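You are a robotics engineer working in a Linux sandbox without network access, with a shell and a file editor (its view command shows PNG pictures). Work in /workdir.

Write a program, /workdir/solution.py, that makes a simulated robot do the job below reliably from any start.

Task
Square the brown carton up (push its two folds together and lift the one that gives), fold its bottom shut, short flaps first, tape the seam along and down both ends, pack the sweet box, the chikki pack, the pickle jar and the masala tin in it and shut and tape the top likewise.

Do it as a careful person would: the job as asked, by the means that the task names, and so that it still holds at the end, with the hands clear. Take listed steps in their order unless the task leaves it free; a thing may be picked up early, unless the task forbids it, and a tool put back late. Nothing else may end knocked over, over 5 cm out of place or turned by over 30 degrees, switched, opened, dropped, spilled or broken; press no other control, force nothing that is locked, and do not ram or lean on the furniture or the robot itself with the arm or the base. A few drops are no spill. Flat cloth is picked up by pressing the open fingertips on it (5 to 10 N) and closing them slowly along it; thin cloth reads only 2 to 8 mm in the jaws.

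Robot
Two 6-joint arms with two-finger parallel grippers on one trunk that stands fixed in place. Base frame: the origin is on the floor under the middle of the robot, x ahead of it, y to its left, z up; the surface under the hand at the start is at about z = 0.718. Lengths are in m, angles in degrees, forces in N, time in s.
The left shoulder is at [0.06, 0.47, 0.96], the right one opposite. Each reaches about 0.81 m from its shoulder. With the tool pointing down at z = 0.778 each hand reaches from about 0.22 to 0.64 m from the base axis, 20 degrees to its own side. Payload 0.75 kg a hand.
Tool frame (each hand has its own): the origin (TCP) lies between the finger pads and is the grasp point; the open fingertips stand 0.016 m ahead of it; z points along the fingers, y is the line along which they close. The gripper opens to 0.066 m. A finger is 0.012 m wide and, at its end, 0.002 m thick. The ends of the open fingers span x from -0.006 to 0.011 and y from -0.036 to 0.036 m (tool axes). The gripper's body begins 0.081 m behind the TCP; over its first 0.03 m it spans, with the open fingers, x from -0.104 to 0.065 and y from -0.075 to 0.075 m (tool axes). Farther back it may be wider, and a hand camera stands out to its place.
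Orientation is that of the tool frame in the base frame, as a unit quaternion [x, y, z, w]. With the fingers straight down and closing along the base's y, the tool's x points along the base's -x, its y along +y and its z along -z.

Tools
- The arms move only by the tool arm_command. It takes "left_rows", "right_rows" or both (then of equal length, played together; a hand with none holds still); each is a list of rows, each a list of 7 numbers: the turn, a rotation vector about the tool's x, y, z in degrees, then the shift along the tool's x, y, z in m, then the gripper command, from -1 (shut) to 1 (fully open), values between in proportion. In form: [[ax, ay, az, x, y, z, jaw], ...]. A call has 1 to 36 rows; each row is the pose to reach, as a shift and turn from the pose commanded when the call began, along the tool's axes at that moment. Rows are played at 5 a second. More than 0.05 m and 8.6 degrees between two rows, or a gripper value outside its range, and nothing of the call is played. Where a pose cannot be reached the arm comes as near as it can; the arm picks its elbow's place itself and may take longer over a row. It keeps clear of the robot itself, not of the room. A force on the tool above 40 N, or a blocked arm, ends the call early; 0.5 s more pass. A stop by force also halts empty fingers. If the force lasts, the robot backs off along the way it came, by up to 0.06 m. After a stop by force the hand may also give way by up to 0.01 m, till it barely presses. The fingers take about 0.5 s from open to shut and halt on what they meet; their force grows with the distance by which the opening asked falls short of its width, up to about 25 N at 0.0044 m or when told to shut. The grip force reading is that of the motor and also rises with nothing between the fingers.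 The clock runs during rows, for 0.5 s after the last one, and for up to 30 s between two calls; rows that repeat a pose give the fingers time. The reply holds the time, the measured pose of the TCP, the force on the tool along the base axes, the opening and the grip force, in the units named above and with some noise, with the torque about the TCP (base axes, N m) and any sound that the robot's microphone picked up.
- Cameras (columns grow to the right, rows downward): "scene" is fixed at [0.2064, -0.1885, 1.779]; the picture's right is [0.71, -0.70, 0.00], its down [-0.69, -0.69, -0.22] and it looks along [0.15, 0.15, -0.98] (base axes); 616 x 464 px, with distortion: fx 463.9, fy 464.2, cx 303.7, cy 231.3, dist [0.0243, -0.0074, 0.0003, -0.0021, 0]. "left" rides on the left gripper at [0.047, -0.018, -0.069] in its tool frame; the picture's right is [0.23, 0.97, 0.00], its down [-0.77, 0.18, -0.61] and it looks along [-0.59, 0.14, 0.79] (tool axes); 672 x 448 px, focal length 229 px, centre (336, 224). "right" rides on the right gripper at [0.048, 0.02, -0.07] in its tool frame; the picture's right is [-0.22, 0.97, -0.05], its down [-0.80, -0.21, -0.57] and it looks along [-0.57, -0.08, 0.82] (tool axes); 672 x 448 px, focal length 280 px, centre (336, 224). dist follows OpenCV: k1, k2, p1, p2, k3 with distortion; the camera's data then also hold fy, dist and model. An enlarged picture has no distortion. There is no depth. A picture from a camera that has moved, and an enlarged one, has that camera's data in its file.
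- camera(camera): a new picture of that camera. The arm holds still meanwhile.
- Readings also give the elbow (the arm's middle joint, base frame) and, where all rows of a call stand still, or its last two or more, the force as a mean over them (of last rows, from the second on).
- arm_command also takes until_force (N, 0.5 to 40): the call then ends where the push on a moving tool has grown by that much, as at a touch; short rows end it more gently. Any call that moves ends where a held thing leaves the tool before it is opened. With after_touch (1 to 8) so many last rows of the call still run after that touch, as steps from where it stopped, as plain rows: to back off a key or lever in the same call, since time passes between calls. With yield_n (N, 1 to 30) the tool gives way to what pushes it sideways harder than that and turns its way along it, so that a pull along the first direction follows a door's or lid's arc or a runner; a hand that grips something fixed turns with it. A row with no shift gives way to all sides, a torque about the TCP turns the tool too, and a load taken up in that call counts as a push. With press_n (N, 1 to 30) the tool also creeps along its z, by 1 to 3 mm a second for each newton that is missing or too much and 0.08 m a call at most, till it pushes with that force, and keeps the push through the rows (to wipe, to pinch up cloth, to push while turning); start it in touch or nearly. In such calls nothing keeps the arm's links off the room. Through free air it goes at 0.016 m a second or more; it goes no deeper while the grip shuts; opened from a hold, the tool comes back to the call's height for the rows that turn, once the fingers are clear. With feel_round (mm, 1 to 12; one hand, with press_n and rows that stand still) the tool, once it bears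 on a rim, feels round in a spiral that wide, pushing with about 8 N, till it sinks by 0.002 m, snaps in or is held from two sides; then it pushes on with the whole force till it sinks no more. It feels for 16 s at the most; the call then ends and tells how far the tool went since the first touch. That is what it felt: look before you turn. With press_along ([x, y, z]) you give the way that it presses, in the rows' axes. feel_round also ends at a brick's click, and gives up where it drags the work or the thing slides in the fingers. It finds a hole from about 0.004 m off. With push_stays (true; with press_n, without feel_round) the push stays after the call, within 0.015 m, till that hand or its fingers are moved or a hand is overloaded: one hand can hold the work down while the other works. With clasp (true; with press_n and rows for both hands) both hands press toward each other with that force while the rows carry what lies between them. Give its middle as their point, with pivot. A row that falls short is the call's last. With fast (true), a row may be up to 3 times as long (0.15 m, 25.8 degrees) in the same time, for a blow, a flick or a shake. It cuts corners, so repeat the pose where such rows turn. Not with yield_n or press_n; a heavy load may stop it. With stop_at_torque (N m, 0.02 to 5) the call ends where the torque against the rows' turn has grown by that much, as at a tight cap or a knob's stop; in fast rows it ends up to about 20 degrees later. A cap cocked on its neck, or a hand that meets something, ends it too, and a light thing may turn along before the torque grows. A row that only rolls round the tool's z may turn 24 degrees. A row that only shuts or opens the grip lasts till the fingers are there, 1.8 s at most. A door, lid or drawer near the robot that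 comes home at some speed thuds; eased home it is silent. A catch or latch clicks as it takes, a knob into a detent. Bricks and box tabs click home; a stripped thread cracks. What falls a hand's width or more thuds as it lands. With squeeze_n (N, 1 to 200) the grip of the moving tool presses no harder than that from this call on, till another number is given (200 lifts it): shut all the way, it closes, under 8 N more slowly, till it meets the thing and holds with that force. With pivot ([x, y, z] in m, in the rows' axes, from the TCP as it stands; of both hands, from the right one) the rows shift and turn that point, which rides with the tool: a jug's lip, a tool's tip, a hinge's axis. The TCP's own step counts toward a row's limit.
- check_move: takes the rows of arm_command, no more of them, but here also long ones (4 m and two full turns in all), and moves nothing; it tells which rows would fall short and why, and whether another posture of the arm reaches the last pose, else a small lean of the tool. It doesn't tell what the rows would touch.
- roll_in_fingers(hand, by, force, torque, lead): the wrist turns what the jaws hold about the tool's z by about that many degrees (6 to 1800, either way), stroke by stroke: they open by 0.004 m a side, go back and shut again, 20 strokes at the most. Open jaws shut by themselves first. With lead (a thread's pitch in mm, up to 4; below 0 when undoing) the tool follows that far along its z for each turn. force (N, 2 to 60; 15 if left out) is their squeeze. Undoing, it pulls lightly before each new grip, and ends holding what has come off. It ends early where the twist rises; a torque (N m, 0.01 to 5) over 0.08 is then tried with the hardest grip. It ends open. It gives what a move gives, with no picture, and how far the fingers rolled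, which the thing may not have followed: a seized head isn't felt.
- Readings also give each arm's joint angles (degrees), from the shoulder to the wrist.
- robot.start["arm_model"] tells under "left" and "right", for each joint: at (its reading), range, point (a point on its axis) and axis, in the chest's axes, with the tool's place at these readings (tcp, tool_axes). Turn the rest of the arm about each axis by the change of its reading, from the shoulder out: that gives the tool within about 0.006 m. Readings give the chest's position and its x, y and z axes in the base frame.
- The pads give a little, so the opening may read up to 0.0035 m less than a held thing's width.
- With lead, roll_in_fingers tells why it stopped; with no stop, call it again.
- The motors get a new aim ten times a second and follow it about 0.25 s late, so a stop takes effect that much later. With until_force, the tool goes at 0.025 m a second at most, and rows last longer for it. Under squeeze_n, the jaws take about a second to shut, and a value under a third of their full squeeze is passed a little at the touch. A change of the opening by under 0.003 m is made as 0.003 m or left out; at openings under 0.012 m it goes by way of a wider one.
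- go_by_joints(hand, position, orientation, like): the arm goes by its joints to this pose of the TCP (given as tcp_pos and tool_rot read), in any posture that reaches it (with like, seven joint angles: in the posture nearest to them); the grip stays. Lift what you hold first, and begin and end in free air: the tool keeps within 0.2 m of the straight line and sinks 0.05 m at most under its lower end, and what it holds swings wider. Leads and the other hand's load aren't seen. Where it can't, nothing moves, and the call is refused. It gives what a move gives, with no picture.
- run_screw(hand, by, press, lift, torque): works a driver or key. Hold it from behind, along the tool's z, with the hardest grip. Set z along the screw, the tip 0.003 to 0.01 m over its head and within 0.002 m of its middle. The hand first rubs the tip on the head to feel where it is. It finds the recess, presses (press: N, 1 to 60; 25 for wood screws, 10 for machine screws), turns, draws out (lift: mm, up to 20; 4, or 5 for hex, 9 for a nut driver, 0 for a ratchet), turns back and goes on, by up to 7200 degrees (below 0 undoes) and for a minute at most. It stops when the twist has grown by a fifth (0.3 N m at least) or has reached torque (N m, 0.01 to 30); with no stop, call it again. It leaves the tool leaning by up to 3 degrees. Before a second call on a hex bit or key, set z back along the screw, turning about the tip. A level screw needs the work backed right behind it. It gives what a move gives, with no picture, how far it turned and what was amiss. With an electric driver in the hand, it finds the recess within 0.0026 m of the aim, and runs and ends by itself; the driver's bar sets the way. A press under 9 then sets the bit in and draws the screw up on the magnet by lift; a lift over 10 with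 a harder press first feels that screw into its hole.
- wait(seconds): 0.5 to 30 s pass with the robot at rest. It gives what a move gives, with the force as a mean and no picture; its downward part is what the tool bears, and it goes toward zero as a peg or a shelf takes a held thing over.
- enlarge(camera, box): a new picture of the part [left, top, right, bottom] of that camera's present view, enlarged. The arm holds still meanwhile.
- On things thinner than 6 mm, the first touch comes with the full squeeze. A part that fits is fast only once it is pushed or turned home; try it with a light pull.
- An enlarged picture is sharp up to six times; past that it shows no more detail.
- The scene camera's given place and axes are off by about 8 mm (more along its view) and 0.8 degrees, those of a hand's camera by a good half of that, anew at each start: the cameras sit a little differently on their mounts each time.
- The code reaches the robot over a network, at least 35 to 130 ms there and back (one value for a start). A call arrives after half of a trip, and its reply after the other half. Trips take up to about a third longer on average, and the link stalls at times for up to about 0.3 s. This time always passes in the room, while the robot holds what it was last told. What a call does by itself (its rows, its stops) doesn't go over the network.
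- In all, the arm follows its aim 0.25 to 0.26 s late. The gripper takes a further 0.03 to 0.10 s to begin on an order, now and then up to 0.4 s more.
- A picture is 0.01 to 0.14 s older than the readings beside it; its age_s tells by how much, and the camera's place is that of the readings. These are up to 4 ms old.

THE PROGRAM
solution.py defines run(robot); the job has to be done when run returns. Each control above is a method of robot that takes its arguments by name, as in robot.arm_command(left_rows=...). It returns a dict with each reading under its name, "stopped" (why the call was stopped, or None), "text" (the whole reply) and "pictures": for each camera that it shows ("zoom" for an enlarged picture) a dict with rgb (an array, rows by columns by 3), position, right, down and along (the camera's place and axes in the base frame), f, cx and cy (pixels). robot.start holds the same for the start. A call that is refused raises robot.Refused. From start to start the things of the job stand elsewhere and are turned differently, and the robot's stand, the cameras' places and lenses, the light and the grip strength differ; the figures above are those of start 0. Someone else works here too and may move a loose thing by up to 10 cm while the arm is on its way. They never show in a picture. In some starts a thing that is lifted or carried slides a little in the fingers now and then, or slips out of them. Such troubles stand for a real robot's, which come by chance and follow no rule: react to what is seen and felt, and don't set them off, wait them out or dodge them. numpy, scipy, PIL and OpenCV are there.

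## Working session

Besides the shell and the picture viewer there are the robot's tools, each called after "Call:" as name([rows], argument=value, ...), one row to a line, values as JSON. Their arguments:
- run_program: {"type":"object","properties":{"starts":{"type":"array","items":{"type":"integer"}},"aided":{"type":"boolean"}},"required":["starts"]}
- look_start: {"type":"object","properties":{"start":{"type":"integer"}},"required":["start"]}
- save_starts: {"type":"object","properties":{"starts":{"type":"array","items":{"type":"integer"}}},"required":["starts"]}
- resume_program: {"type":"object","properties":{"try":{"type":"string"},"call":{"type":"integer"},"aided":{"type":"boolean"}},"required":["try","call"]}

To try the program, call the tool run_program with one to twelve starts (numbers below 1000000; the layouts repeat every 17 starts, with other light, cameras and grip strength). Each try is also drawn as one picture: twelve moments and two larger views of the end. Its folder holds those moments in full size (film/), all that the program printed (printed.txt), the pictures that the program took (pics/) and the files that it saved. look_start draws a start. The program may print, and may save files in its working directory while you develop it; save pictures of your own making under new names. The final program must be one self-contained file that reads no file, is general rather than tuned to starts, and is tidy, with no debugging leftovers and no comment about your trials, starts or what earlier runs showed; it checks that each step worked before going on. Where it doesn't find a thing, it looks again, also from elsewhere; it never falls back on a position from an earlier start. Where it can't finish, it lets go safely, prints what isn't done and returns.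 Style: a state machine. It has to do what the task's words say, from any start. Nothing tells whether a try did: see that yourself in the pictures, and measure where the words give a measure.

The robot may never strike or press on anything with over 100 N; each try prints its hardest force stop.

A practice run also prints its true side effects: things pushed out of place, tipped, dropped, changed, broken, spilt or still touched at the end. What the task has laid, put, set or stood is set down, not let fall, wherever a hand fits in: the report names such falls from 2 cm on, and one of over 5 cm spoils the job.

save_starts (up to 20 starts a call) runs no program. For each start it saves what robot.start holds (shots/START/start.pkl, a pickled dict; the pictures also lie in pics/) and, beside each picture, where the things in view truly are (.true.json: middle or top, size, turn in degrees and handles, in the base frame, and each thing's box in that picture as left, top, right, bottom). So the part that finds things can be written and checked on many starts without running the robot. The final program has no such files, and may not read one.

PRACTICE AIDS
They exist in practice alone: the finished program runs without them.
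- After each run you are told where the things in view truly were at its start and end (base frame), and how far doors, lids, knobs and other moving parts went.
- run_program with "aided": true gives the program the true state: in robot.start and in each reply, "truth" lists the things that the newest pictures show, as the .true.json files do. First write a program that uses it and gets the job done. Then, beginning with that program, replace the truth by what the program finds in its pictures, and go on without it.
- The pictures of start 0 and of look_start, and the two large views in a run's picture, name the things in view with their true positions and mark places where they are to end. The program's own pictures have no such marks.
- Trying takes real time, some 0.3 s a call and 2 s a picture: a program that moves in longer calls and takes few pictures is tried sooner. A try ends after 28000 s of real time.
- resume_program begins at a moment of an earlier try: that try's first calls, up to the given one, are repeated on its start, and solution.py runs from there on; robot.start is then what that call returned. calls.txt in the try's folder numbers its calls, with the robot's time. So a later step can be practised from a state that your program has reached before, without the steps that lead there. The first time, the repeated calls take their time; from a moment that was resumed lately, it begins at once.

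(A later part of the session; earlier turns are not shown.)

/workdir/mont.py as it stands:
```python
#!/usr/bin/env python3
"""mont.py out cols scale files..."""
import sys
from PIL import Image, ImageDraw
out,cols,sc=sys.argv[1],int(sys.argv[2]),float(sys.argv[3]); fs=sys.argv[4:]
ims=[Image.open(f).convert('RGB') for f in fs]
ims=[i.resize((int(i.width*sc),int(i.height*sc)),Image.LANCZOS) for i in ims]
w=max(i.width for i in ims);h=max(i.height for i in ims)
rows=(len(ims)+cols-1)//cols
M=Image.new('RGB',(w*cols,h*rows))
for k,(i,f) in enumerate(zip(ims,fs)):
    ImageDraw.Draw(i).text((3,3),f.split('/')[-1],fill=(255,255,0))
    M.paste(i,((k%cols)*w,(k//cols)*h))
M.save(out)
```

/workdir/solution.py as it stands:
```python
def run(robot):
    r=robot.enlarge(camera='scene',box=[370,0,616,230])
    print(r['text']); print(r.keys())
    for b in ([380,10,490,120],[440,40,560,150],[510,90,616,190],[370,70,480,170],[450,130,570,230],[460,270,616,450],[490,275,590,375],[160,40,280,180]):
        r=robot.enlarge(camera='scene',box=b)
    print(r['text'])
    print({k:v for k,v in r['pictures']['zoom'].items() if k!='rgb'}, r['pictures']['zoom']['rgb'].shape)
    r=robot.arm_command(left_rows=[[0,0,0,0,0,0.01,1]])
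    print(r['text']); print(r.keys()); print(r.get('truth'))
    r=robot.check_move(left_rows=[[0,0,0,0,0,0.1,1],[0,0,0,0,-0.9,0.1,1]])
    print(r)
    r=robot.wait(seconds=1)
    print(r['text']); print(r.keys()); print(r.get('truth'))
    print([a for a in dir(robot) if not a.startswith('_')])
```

View /workdir/tmp/a.png

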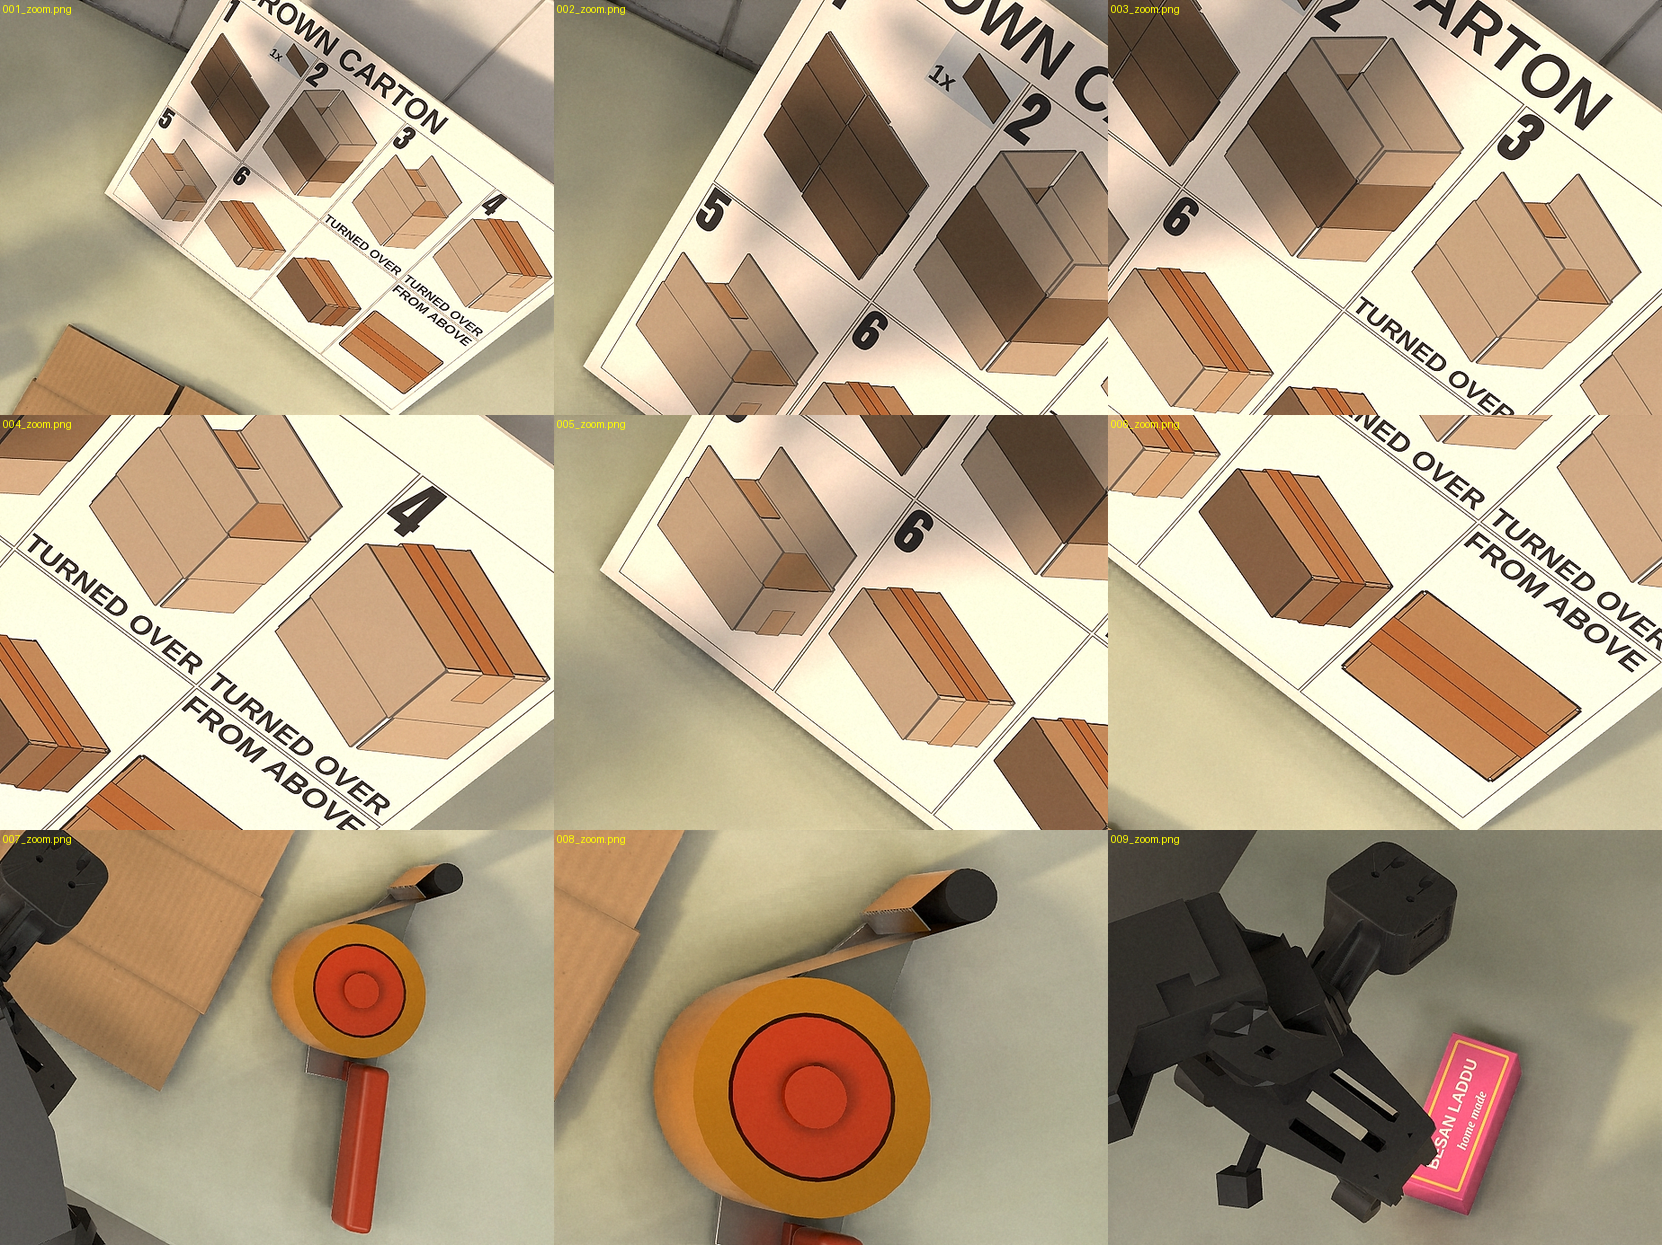

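View /workdir/runs/003_start13/film.png

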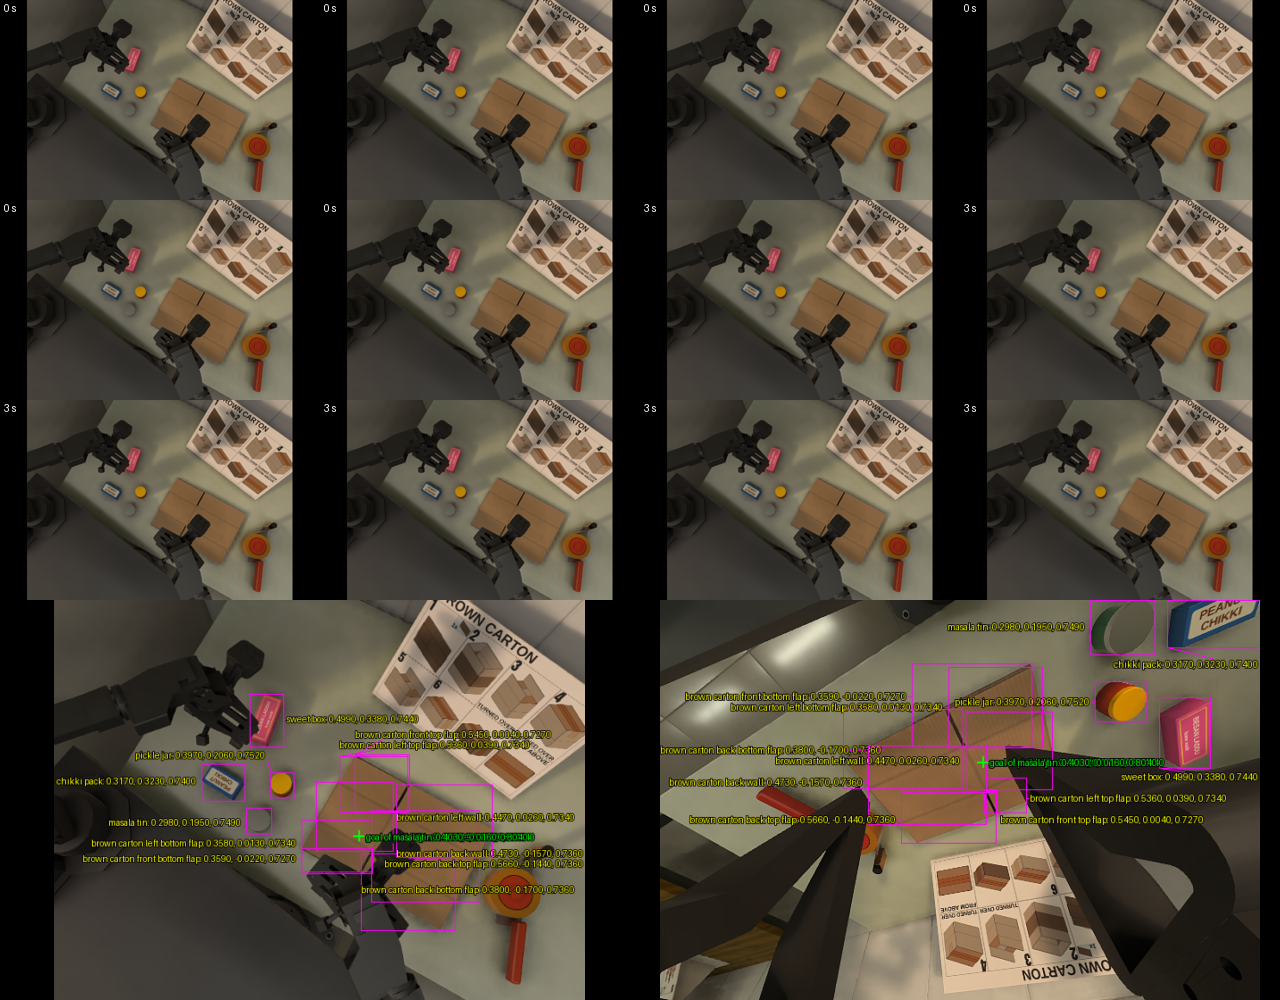

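```bash
cd /workdir; mkdir -p src exp; cat > src/kin.py <<'E'
import math

import cv2
import numpy as np
from scipy import ndimage, optimize
from scipy.spatial.transform import Rotation

HANDS = ('left', 'right')
SIDE = {'left': 1.0, 'right': -1.0}
EX, EY, EZ = np.eye(3)


# ---------------------------------------------------------------- geometry

def vec(*a):
    return np.array(a, float)


def unit(v):
    v = np.asarray(v, float)
    return v / np.linalg.norm(v)


def sind(a):
    return math.sin(math.radians(a))


def cosd(a):
    return math.cos(math.radians(a))


def wrap(a):
    return (a + 180.0) % 360.0 - 180.0


def heading(v):
    return math.degrees(math.atan2(v[1], v[0]))


def rot(axis, deg):
    return cv2.Rodrigues(unit(axis) * math.radians(deg))[0]


def rotvec(R):
    return Rotation.from_matrix(R).as_rotvec(degrees=True)


def pose(p=(0, 0, 0), R=None):
    T = np.eye(4)
    T[:3, 3] = p
    if R is not None:
        T[:3, :3] = R
    return T


def inv(T):
    return pose(-T[:3, :3].T @ T[:3, 3], T[:3, :3].T)


def apply(T, pts):
    return np.asarray(pts, float) @ T[:3, :3].T + T[:3, 3]


def shifted(T, d):
    return pose(T[:3, 3] + d, T[:3, :3])


def turned(T, point, axis, deg):
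    R = rot(axis, deg)
    return pose(point + R @ (T[:3, 3] - point), R @ T[:3, :3])


def axes(z, y):
    """Tool axes with the fingers along z, closing as nearly along y as can be."""
    z = unit(z)
    y = unit(y - z * np.dot(y, z))
    return np.column_stack([np.cross(y, z), y, z])


def placed(R, own, at):
    """The pose with axes R that brings its own point `own` to `at`."""
    return pose(np.asarray(at, float) - R @ np.asarray(own, float), R)


def gap(A, B):
    """Distance and angle between two poses."""
    return np.linalg.norm(A[:3, 3] - B[:3, 3]), np.linalg.norm(rotvec(A[:3, :3].T @ B[:3, :3]))


def blend(A, B, t):
    r = np.radians(rotvec(A[:3, :3].T @ B[:3, :3])) * t
    return pose(A[:3, 3] * (1 - t) + B[:3, 3] * t, A[:3, :3] @ cv2.Rodrigues(r)[0])


# ---------------------------------------------------------------- kinematics

UPPER_ARM, FOREARM, HAND_LEN, ELBOW_SKEW = 0.30594, 0.3, 0.2, 11.31
JOINT_LO = vec(-175, -104, 2, -175, -105, -175)
JOINT_HI = vec(175, 70, 178, 175, 126, 175)


def shoulder(hand):
    return vec(0.06, 0.47 * SIDE[hand], 0.96)


def forward(hand, q):
    """Tool pose, elbow and wrist for six joint angles."""
    s = SIDE[hand]
    R = rot(EZ, -s * q[0])
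    elbow = shoulder(hand) + R @ rot(EY, q[1] + ELBOW_SKEW) @ EZ * UPPER_ARM
    R = R @ rot(EY, q[1] + q[2])
    wrist = elbow + R @ EZ * FOREARM
    R = R @ rot(EZ, -s * q[3]) @ rot(EY, q[4]) @ rot(EZ, -s * q[5])
    return pose(wrist + R @ EZ * HAND_LEN, R), elbow, wrist


def postures(hand, T):
    """The two elbow-up joint solutions for a tool pose (none if it is out of reach)."""
    s = SIDE[hand]
    w = T[:3, 3] - T[:3, 2] * HAND_LEN - shoulder(hand)
    d = np.linalg.norm(w)
    if not 0.05 < d < UPPER_ARM + FOREARM - 1e-4:
        return []
    lift = math.degrees(math.acos((UPPER_ARM ** 2 + d * d - FOREARM ** 2) / (2 * UPPER_ARM * d)))
    bend = 180 - math.degrees(math.acos((UPPER_ARM ** 2 + FOREARM ** 2 - d * d) / (2 * UPPER_ARM * FOREARM)))
    upper = math.degrees(math.atan2(math.hypot(w[0], w[1]), w[2])) - lift
    M = (rot(EZ, heading(w)) @ rot(EY, upper + bend)).T @ T[:3, :3]
    b = math.degrees(math.acos(max(-1.0, min(1.0, M[2, 2]))))
    a, c = heading(M[:2, 2]), heading((-M[2, 0], M[2, 1]))
    arm = [-s * heading(w), upper - ELBOW_SKEW, bend + ELBOW_SKEW]
    return [vec(*arm, wrap(-s * a), b, wrap(-s * c)), vec(*arm, wrap(180 - s * a), -b, wrap(180 - s * c))]


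def slack(q):
    """Degrees to the nearest joint limit."""
    return min((q - JOINT_LO).min(), (JOINT_HI - q).min())
E
cat > tmp/t.py <<'E'
import sys,pickle; sys.path.insert(0,'src')
from kin import *
np.set_printoptions(precision=4,suppress=True,linewidth=160)
for s in [0,3,7,10,13]:
    d=pickle.load(open(f'shots/{s}/start.pkl','rb'))
    for h in HANDS:
        m=d['arm_model'][h]; q=np.delete(m['at'],2)
        T,e,w=forward(h,q)
        Tm=pose(d[h+'_tcp_pos'],Rotation.from_quat(d[h+'_tool_rot']).as_matrix())
        print(s,h,Tm[:3,3],d[h+'_tool_rot'],T[:3,3]-Tm[:3,3],gap(T,Tm)[1].round(2),postures(h,Tm)[0]-q, d['chest position'])
for s in range(17):
    d=pickle.load(open(f'shots/{s}/start.pkl','rb'))
    out=[]
    for h in HANDS:
        Tm=pose(d[h+'_tcp_pos'],Rotation.from_quat(d[h+'_tool_rot']).as_matrix()); p=d['pictures'][h]
        out+=[apply(inv(Tm),p['position']).round(3),(Tm[:3,:3].T@p['along']).round(2),p['f'],p.get('dist')]
    p=d['pictures']['scene']
    print(s,*out,p['position'].round(2),p['f'],p['rgb'].shape,p.get('model'))
E
python3 tmp/t.py
```

```text
0 left [0.3911 0.1473 0.9696] [0.0, 1.0, 0.005, -0.005] [ 0.0001 -0.0004 -0.0002] 0.1 [-0.0216 -0.1529  0.2084 -0.0004 -0.1553 -0.0001] [-0.0, 0.0001, 0.9601]
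0 right [ 0.2741 -0.0946  1.0584] [-0.001, 1.0, -0.006, -0.003] [ 0.0001  0.0004 -0.0001] 0.08 [ 0.0225 -0.0838  0.0985 -0.0727 -0.0172  0.0542] [-0.0, 0.0001, 0.9601]
3 left [0.286  0.051  1.0529] [0.001, 1.0, 0.006, -0.003] [ 0.     -0.0003 -0.0004] 0.03 [-0.0212 -0.0478  0.0088  0.0152  0.0573 -0.0299] [0.0, 0.0001, 0.9601]
3 right [ 0.4307 -0.3661  1.0431] [-0.002, 1.0, -0.003, -0.006] [ 0.0005  0.0002 -0.0004] 0.05 [-0.027  -0.1253  0.0841  0.034   0.0058 -0.0323] [0.0, 0.0001, 0.9601]
7 left [0.367  0.2013 1.0332] [0.0, 1.0, 0.004, -0.004] [ 0.0004 -0.0004 -0.0003] 0.15 [-0.0152 -0.1905  0.2034  0.0072 -0.1261  0.0763] [-0.0, -0.0, 0.96]
7 right [ 0.3815 -0.1696  0.9684] [-0.001, 1.0, -0.005, -0.005] [-0.      0.0002 -0.0005] 0.11 [ 0.0096 -0.0918  0.0436 -0.0686 -0.022   0.0704] [-0.0, -0.0, 0.96]
10 left [0.2586 0.6471 0.9813] [0.0, 1.0, -0.008, -0.011] [ 0.0001  0.0002 -0.0002] 0.09 [ 0.0192 -0.0751  0.0397  0.0032  0.0066  0.1012] [0.0001, 0.0, 0.96]
10 right [ 0.335  -0.1157  1.0335] [0.0, 1.0, -0.005, -0.003] [ 0.      0.0003 -0.0004] 0.11 [-0.0025 -0.1151  0.0904 -0.0394 -0.0618  0.0551] [0.0001, 0.0, 0.96]
13 left [0.3926 0.3088 1.0055] [0.0, 1.0, 0.003, -0.004] [ 0.0005 -0.0002 -0.0005] 0.1 [ 0.0368 -0.1327  0.0676 -0.0503  0.0276  0.125 ] [0.0001, -0.0001, 0.9601]
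13 right [ 0.2852 -0.0504  1.0556] [0.0, 1.0, -0.006, -0.003] [ 0.0002  0.0005 -0.0005] 0.16 [ 0.0468 -0.169   0.1692 -0.1325 -0.0619  0.0828] [0.0001, -0.0001, 0.9601]
0 [ 0.048 -0.018 -0.068] [-0.59  0.14  0.79] 229.4 None [ 0.049  0.018 -0.068] [-0.56 -0.08  0.82] 280.5 None [ 0.21 -0.19  1.78] 463.9 (464, 616, 3) radial
1 [ 0.049 -0.007 -0.067] [-0.62  0.22  0.75] 268.1 None [ 0.043  0.013 -0.063] [-0.59 -0.12  0.8 ] 257.1 None [ 0.06 -0.01  1.74] 517.2 (464, 616, 3) radial
2 [ 0.055 -0.018 -0.067] [-0.64  0.14  0.76] 247.7 None [ 0.058  0.01  -0.068] [-0.5  -0.19  0.84] 231.9 None [0.27 0.02 1.82] 479.6 (464, 616, 3) radial
3 [ 0.051 -0.015 -0.069] [-0.51  0.21  0.83] 275.2 None [ 0.049  0.013 -0.065] [-0.61 -0.19  0.77] 246.6 None [0.22 0.26 1.74] 478.4 (464, 616, 3) radial
4 [ 0.049 -0.014 -0.069] [-0.58  0.14  0.8 ] 265.4 None [ 0.049  0.018 -0.065] [-0.51 -0.1   0.85] 227.2 None [0.23 0.09 1.78] 393.6 (464, 616, 3) radial
5 [ 0.054 -0.009 -0.064] [-0.63  0.11  0.77] 231.4 None [ 0.053  0.016 -0.066] [-0.52 -0.12  0.85] 227.2 None [ 0.22 -0.2   1.69] 477.8 (464, 616, 3) radial
6 [ 0.05  -0.015 -0.068] [-0.6   0.12  0.79] 226.6 None [ 0.052  0.006 -0.067] [-0.6  -0.11  0.79] 235.4 None [ 0.06 -0.13  1.76] 501.9 (464, 616, 3) radial
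7 [ 0.051 -0.014 -0.07 ] [-0.51  0.14  0.85] 253.3 None [ 0.05   0.011 -0.066] [-0.59 -0.16  0.79] 282.8 None [-0.04 -0.4   1.65] 486.1 (464, 616, 3) radial
8 [ 0.047 -0.014 -0.067] [-0.6   0.21  0.78] 271.2 None [ 0.051  0.01  -0.067] [-0.53 -0.2   0.83] 237.7 None [0.09 0.25 2.08] 623.4 (464, 616, 3) radial
9 [ 0.049 -0.018 -0.064] [-0.65  0.1   0.76] 242.9 None [ 0.051  0.014 -0.069] [-0.63 -0.21  0.75] 248.5 None [ 0.09 -0.03  1.79] 528.5 (464, 616, 3) radial
10 [ 0.056 -0.01  -0.066] [-0.59  0.16  0.79] 261.4 None [ 0.053  0.011 -0.063] [-0.51 -0.16  0.85] 272.2 None [0.22 0.14 1.98] 435.7 (464, 616, 3) radial
11 [ 0.052 -0.011 -0.069] [-0.6   0.09  0.8 ] 234.7 None [ 0.053  0.01  -0.064] [-0.62 -0.13  0.77] 234.8 None [0.16 0.28 1.73] 431.3 (464, 616, 3) radial
12 [ 0.055 -0.013 -0.069] [-0.62  0.23  0.75] 274.8 None [ 0.051  0.016 -0.067] [-0.53 -0.18  0.83] 255.0 None [ 0.11 -0.2   1.78] 476.4 (464, 616, 3) radial
13 [ 0.049 -0.007 -0.067] [-0.62  0.17  0.77] 227.2 None [ 0.051  0.017 -0.063] [-0.59 -0.09  0.8 ] 243.5 None [0.27 0.01 1.79] 508.6 (464, 616, 3) radial
14 [ 0.049 -0.016 -0.064] [-0.63  0.16  0.76] 238.5 None [ 0.053  0.012 -0.067] [-0.64 -0.11  0.76] 271.1 None [0.22 0.1  1.74] 447.3 (464, 616, 3) radial
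15 [ 0.05  -0.006 -0.068] [-0.56  0.11  0.82] 286.6 None [ 0.055  0.018 -0.068] [-0.58 -0.2   0.79] 269.8 None [0.05 0.01 1.77] 508.1 (464, 616, 3) radial
16 [ 0.053 -0.019 -0.066] [-0.58  0.1   0.81] 247.2 None [ 0.048  0.011 -0.063] [-0.63 -0.12  0.77] 272.2 None [0.27 0.12 1.77] 430.1 (464, 616, 3) radial
```

```bash
cd /workdir; cat > src/arms0.py <<'E'


class Arms:
    def __init__(self, robot):
        self.robot = robot
        self.last = {}
        self.take(robot.start)
        self.cmd = {h: self.tool(h) for h in HANDS} if 'left_tcp_pos' in self.last else {}
        self.jaw = {h: 1.0 for h in HANDS}

    def take(self, reply):
        self.last.update(reply)
        return reply

    def tool(self, h):
        return pose(self.last[h + '_tcp_pos'], Rotation.from_quat(self.last[h + '_tool_rot']).as_matrix())

    def joints(self, h):
        return np.delete(self.last[h + '_joint angles'], 2)

    def force(self, h):
        return np.array(self.last[h + '_wrist_force'])

    def width(self, h):
        return self.last[h + '_grip_width']

    def goto(self, h, T, flip=0):
        q = postures(h, T)[flip]
        self.take(self.robot.go_by_joints(hand=h, position=T[:3, 3].tolist(),
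                  orientation=Rotation.from_matrix(T[:3, :3]).as_quat().tolist(), like=np.insert(q, 2, 0).tolist()))
        self.cmd[h] = T

    def move(self, left=None, right=None, speed=0.15, spin=35, jaw=None, hold=0, **opts):
        paths = {h: ([p] if isinstance(p, np.ndarray) else list(p)) for h, p in zip(HANDS, (left, right)) if p is not None}
        for h, j in (jaw or {}).items():
            self.jaw[h] = j
            paths.setdefault(h, [self.cmd[h]])
        n = max(len(p) for p in paths.values())
        paths = {h: [self.cmd[h]] + p + [p[-1]] * (n - len(p)) for h, p in paths.items()}
        steps = {h: [] for h in paths}
        for i in range(n):
            k = 1
            for p in paths.values():
                d, a = gap(p[i], p[i + 1])
                k = max(k, math.ceil(d / (speed / 5) - 1e-6), math.ceil(a / (spin / 5) - 1e-6))
            for h, p in paths.items():
                steps[h] += [blend(p[i], p[i + 1], (j + 1) / k) for j in range(k)]
        for h in steps:
            steps[h] += [steps[h][-1]] * hold
        total = len(next(iter(steps.values())))
        for a in range(0, total, 36):
            args = {}
            for h in steps:
                back = inv(self.cmd[h])
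                rel = [back @ T for T in steps[h][a:a + 36]]
                args[h + '_rows'] = [[*map(float, rotvec(D[:3, :3])), *map(float, D[:3, 3]), float(self.jaw[h])] for D in rel]
            r = self.take(self.robot.arm_command(**args, **opts))
            for h in steps:
                self.cmd[h] = steps[h][a:a + 36][-1]
            if r['stopped']:
                log('STOPPED', r['stopped'])
                for h in steps:
                    self.cmd[h] = self.tool(h)
                break
        return r
E
cat > src/dev.py <<'E'


import pickle, traceback, time
np.set_printoptions(precision=4, suppress=True, linewidth=200)
_LOG = []
_CALLS = []


def log(*a):
    _LOG.append(f'[{len(_CALLS)+CALL0}] ' + ' '.join(str(x) for x in a))


class Spy:
    def __init__(self, robot):
        self._r = robot
        self.start = robot.start
        self.Refused = robot.Refused
        self.truth = {t['name']: t for t in robot.start.get('truth', [])}

    def __getattr__(self, name):
        f = getattr(self._r, name)

        def g(**kw):
            try:
                r = f(**kw)
            except self.Refused as e:
                _CALLS.append((name, kw, {'refused': str(e)}))
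                log('REFUSED', name, e)
                raise
            rec = {k: v for k, v in r.items() if k != 'pictures'}
            rec['pictures'] = {c: {k: v for k, v in p.items() if k != 'rgb'} for c, p in r.get('pictures', {}).items()}
            _CALLS.append((name, kw, rec))
            self.fresh = set()
            for t in r.get('truth', []):
                self.truth[t['name']] = t
                self.fresh.add(t['name'])
            return r
        return g

    def angles(self):
        return ' '.join(''.join(w[0] for w in n.split()[2:]).upper() + f"={t['now']:.0f}" + ('' if n in self.fresh else '?')
                        for n, t in sorted(self.truth.items()) if 'now' in t)

    def thing(self, n):
        t = self.truth.get(n)
        return None if t is None else f"{n}{'' if n in self.fresh else '?'} c={t['centre']} yaw={t['yaw']} tilt={t['tilt']} z={t['foot_top_z']}"


def rep(A, h, tag=''):
    T, C = A.tool(h), A.cmd[h]
    log(tag, h[0].upper(), 'p', T[:3, 3].round(3), 'err', ((T[:3, 3] - C[:3, 3]) * 1000).round(1), rotvec(T[:3, :3] @ C[:3, :3].T).round(1),
        'F', A.force(h), 'w', A.width(h), A.last[h + '_grasp_force'])


_MARKS = {}


def mark(name, state):
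    _MARKS[name] = (len(_CALLS) + CALL0, pickle.dumps(state))
    log('MARK', name)


def run(robot):
    spy = Spy(robot)
    try:
        main(spy)
    except Exception:
        log(traceback.format_exc())
        print(traceback.format_exc()[-600:])
    finally:
        open('log.txt', 'w').write('\n'.join(_LOG) + '\n')
        pickle.dump(_CALLS, open('calls.pkl', 'wb'))
        pickle.dump(_MARKS, open('marks.pkl', 'wb'))
E
cat > mk.py <<'E'
#!/usr/bin/env python3
"""mk.py exp.py [run mark] : build solution.py from parts"""
import sys,pickle,glob,re
exp=open(sys.argv[1]).read()
m=re.match(r'#parts (.*)',exp)
parts=m.group(1).split() if m else ['kin','arms0','dev']
src=''.join(open(f'src/{p}.py').read() for p in parts)
call0,state=0,None
if len(sys.argv)>2:
    d=glob.glob(f'runs/{int(sys.argv[2]):03d}_*')[0]
    call0,state=pickle.load(open(d+'/marks.pkl','rb'))[sys.argv[3]]
    print('resume',d,'call',call0)
src+=f'\nCALL0={call0}\nSTATE={state!r}\n'+exp
open('solution.py','w').write(src)
compile(src,'solution.py','exec')
E
chmod +x mk.py
cat > exp/e1.py <<'E'
def view(A,h,target,eye,up):
    p=A.robot.start['pictures'][h]
    T0=pose(A.robot.start[h+'_tcp_pos'],Rotation.from_quat(A.robot.start[h+'_tool_rot']).as_matrix())
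    C=inv(T0)@pose(p['position'],np.column_stack([p['right'],p['down'],p['along']]))
    U,_,V=np.linalg.svd(C[:3,:3]);C[:3,:3]=U@V
    W=pose(eye,axes(target-eye,-np.array(up,float))@rot(EX,-20))
    return W@inv(C)
def main(robot):
    A=Arms(robot)
    down=axes(-EZ,EY)
    A.goto('left',pose((0.35,0.35,1.0),down)); rep(A,'left')
    A.goto('right',pose((0.25,-0.7,1.0),down)); rep(A,'right')
    robot.camera(camera='scene')
    robot.enlarge(camera='scene',box=[470,235,616,400])
    robot.enlarge(camera='scene',box=[530,235,616,300])
    log(robot.truth['red tape gun'])
    tgt=vec(0.62,-0.46,0.74)
    for p,z,y in [((0.62,-0.46,0.83),(0,0,-1),(0,1,0)),((0.66,-0.46,0.80),(0.4,0,-1),(0,1,0)),((0.6,-0.40,0.79),(0.2,0,-1),(1,0,0)),((0.6,-0.40,0.79),(0.2,0,-1),(-1,0,0)),((0.6,-0.55,0.79),(0.2,0,-1),(1,0,0)),((0.6,-0.55,0.79),(0.2,0,-1),(-1,0,0)),((0.5,-0.45,0.88),(0,0,-1),(0,1,0)),((0.42,-0.45,0.83),(0,0,-1),(0,1,0))]:
        T=pose(p,axes(vec(*z),vec(*y)))
        try:
            A.move(right=shifted(A.cmd['right'],EZ*(0.92-A.cmd['right'][2,3])))
            A.goto('right',shifted(T,EZ*(0.9-T[2,3]))); rep(A,'right')
            A.move(right=T); rep(A,'right')
            A.take(robot.wait(seconds=1)); rep(A,'right')
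            robot.camera(camera='right')
        except (robot.Refused,IndexError) as e: log('no',p,e)
E
./mk.py exp/e1.py
```

```text
(no output)
```

Call:
run_program(starts=[2], aided=true)

```text
start 2: the program ran to its end; ended at 56 s after 45 calls; force stops 0; side effects: none; picture: runs/004_start2/film.png
truly, at the start (base frame, m): brown carton middle [0.467, -0.07, 0.713], turned -84.0 degrees; sweet box middle [0.398, 0.142, 0.728], turned 170.0 degrees; brown carton inside top [0.418, -0.075, 0.79], turned -84.0 degrees; chikki pack middle [0.403, 0.253, 0.725], turned 167.0 degrees; pickle jar middle [0.271, 0.347, 0.74], turned 69.0 degrees; masala tin middle [0.287, 0.13, 0.734], turned -77.0 degrees; brown carton front bottom flap middle [0.374, -0.079, 0.713], turned to 0.0 degrees (shut 90.0, open 0.0); brown carton left bottom flap middle [0.374, -0.044, 0.719], turned to 0.0 degrees (shut 90.0, open 0.0); brown carton back bottom flap middle [0.388, -0.229, 0.722], turned to 0.0 degrees (shut 90.0, open 0.0); brown carton left wall middle [0.464, -0.035, 0.719], turned to 2.0 degrees (shut 90.0, open 0.0); brown carton back wall middle [0.482, -0.22, 0.722], turned to 178.0 degrees (shut 90.0, open 0.0); brown carton left top flap middle [0.553, -0.027, 0.719], turned to 0.0 degrees (shut 90.0, open 0.0); brown carton front top flap middle [0.561, -0.061, 0.713], turned to 0.0 degrees (shut 90.0, open 0.0); brown carton back top flap middle [0.575, -0.21, 0.722], turned to 0.0 degrees (shut 90.0, open 0.0); red tape gun middle [0.501, -0.437, 0.74], turned 9.0 degrees
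truly, at the end (base frame, m): brown carton middle [0.467, -0.07, 0.713], turned -84.0 degrees; sweet box middle [0.398, 0.142, 0.728], turned 170.0 degrees; brown carton inside top [0.418, -0.075, 0.79], turned -84.0 degrees; chikki pack middle [0.403, 0.253, 0.725], turned 167.0 degrees; pickle jar middle [0.271, 0.347, 0.74], turned 69.0 degrees; masala tin middle [0.287, 0.13, 0.734], turned -77.0 degrees; red tape gun middle [0.498, -0.438, 0.74], turned 9.0 degrees; brown carton right bottom flap middle [0.395, -0.263, 0.716], turned to -0.0 degrees (shut 90.0, open 0.0); brown carton right wall middle [0.485, -0.255, 0.716], turned to 2.0 degrees (shut 90.0, open 0.0); brown carton back bottom flap middle [0.388, -0.229, 0.722], turned to 0.0 degrees (shut 90.0, open 0.0); brown carton back wall middle [0.482, -0.22, 0.722], turned to 178.0 degrees (shut 90.0, open 0.0); brown carton back top flap middle [0.575, -0.21, 0.722], turned to 0.0 degrees (shut 90.0, open 0.0); brown carton front bottom flap middle [0.374, -0.079, 0.713], turned to 0.0 degrees (shut 90.0, open 0.0); brown carton left bottom flap middle [0.374, -0.044, 0.719], turned to 0.0 degrees (shut 90.0, open 0.0); brown carton front top flap middle [0.561, -0.061, 0.713], turned to 0.0 degrees (shut 90.0, open 0.0); brown carton left wall middle [0.464, -0.035, 0.719], turned to 2.0 degrees (shut 90.0, open 0.0)
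truly, parts that move: brown carton front bottom flap turns from 90 (shut) to 0 (open) degrees: 0 at the start, 0 to 0 on the way, 0 at the end; brown carton left bottom flap turns from 90 (shut) to 0 (open) degrees: 0 at the start, 0 to 0 on the way, 0 at the end; brown carton back bottom flap turns from 90 (shut) to 0 (open) degrees: 0 at the start, 0 to 0 on the way, 0 at the end; brown carton left wall turns from 90 (shut) to 0 (open) degrees: 2 at the start, 2 to 2 on the way, 2 at the end; brown carton back wall turns from 90 (shut) to 0 (open) degrees: 178 at the start, 178 to 178 on the way, 178 at the end; brown carton left top flap turns from 90 (shut) to 0 (open) degrees: 0 at the start, 0 to 0 on the way, 0 at the end; brown carton front top flap turns from 90 (shut) to 0 (open) degrees: 0 at the start, 0 to 0 on the way, 0 at the end; brown carton back top flap turns from 90 (shut) to 0 (open) degrees: 0 at the start, 0 to 0 on the way, 0 at the end
```

```bash
cd /workdir; d=$(ls -d runs/* | tail -1); ls $d $d/pics; cat $d/log.txt; ./mont.py tmp/a.png 3 1 $(ls $d/pics/*.png | tail -n +4)
```

```text
runs/004_start2:
calls.pkl
calls.txt
film
film.png
log.txt
marks.pkl
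pics
printed.txt
solution.py

runs/004_start2/pics:
000_left.json
000_left.png
000_right.json
000_right.png
000_scene.json
000_scene.png
003_scene.json
003_scene.png
004_zoom.json
004_zoom.png
005_zoom.json
005_zoom.png
011_right.json
011_right.png
017_right.json
017_right.png
023_right.json
023_right.png
029_right.json
029_right.png
035_right.json
035_right.png
041_right.json
041_right.png
047_right.json
047_right.png
053_right.json
053_right.png
[1]  L p [0.351 0.348 0.991] err [ 0.9 -2.3 -9.2] [0.7 1.7 0. ] F [11.4 -5.9  2.9] w 0.0659 0.0
[2]  R p [ 0.251 -0.7    0.992] err [ 0.9  0.2 -7.7] [1.4 1.  0. ] F [ 8.4 -8.5  3.3] w 0.0659 0.1
[5] {'name': 'red tape gun', 'centre': [0.501, -0.437, 0.74], 'size': [0.307, 0.125, 0.058], 'yaw': 9.0, 'tilt': 0, 'foot_top_z': [0.711, 0.769], 'handles': [[0.411, -0.468, 0.74]]}
[7]  R p [ 0.616 -0.461  0.892] err [-3.5 -1.3 -8.1] [0.1 1.1 0. ] F [-25.8  -0.4  -3.5] w 0.0659 0.1
[8]  R p [ 0.618 -0.461  0.826] err [-2.1 -0.7 -3.9] [0.1 0.7 0. ] F [ 4.3 -0.1  5. ] w 0.0659 0.0
[9]  R p [ 0.618 -0.461  0.826] err [-2.1 -0.7 -4.4] [0.1 0.7 0. ] F [4.4 0.3 4.2] w 0.0659 0.0
[12]  R p [ 0.655 -0.461  0.87 ] err [ -4.7  -1.3 -30.4] [-0.1  3.5 -0. ] F [22.7  0.  -2. ] w 0.0659 0.1
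[13]  R p [ 0.658 -0.46   0.796] err [-2.1 -0.5 -3.6] [-0.2  0.7  0.1] F [ 4.2 -0.4  5.3] w 0.0659 0.1
[14]  R p [ 0.658 -0.461  0.796] err [-1.7 -0.6 -4.2] [-0.2  0.7  0.1] F [ 3.6 -0.2  4.5] w 0.0659 0.0
[17]  R p [ 0.598 -0.402  0.875] err [ -2.2  -1.5 -25.4] [-0.4  2.5 -0. ] F [19.5  2.5 -3.1] w 0.0659 0.0
[18]  R p [ 0.598 -0.4    0.788] err [-1.5  0.1 -1.6] [ 0.   0.6 -0.2] F [3.9 0.7 4.3] w 0.0659 0.1
[19]  R p [ 0.599 -0.4    0.787] err [-1.4 -0.2 -2.6] [ 0.   0.6 -0.2] F [ 3.  -0.6  5.9] w 0.0659 0.1
[22]  R p [ 0.597 -0.399  0.884] err [ -3.2   0.7 -15.5] [-0.1  1.7 -0. ] F [13.3  2.4  1.5] w 0.0659 0.0
[23]  R p [ 0.599 -0.398  0.787] err [-0.9  2.  -2.8] [0.1 0.4 0.3] F [2.1 1.  5.8] w 0.0659 0.1
[24]  R p [ 0.599 -0.398  0.787] err [-0.7  2.  -2.8] [0.1 0.4 0.3] F [2.5 0.7 6.8] w 0.0659 0.0
[27]  R p [ 0.598 -0.548  0.889] err [ -1.9   1.8 -10.7] [0.1 1.4 0.4] F [ 9.6 -1.1  2.7] w 0.0659 0.1
[28]  R p [ 0.599 -0.549  0.787] err [-0.9  0.7 -2.9] [-0.1  0.5  0.2] F [4.8 0.  3.9] w 0.0659 0.0
[29]  R p [ 0.599 -0.549  0.787] err [-0.6  0.7 -3.4] [-0.2  0.6  0.1] F [4.2 0.1 4.5] w 0.0659 0.0
[32]  R p [ 0.597 -0.55   0.883] err [ -2.6   0.  -17.4] [ 0.2  1.9 -0.4] F [14.5 -2.7  0.4] w 0.0659 0.1
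[33]  R p [ 0.598 -0.55   0.786] err [-2.3 -0.3 -3.7] [-0.2  0.5 -0.2] F [ 3.9 -0.3  4.2] w 0.0659 0.0
[34]  R p [ 0.598 -0.55   0.786] err [-2.3 -0.3 -4.5] [-0.2  0.5 -0.2] F [ 4.  -0.2  6. ] w 0.0659 0.1
[37]  R p [ 0.497 -0.452  0.883] err [ -2.6  -1.5 -17.3] [0.  2.2 0.1] F [16.9  0.  -1.8] w 0.0659 0.1
[38]  R p [ 0.498 -0.45   0.874] err [-2.  -0.4 -5.7] [0.  0.8 0.1] F [7.  0.  1.9] w 0.0659 0.0
[39]  R p [ 0.498 -0.45   0.874] err [-2.  -0.4 -5.7] [0.  0.8 0.1] F [ 1.6 -1.4  2.6] w 0.0659 0.0
[42]  R p [ 0.418 -0.451  0.888] err [ -1.5  -1.2 -11.7] [0.  2.1 0.1] F [14.6 -0.4 -2. ] w 0.0659 0.1
[43]  R p [ 0.42  -0.451  0.831] err [-0.3 -0.6  1.2] [0.1 0.2 0.2] F [ 2.5 -1.2  5.1] w 0.0659 0.1
[44]  R p [ 0.42 -0.45  0.83] err [-0.1 -0.5  0.3] [0.1 0.2 0.2] F [ 2.7 -0.1  5.6] w 0.0659 0.1
```

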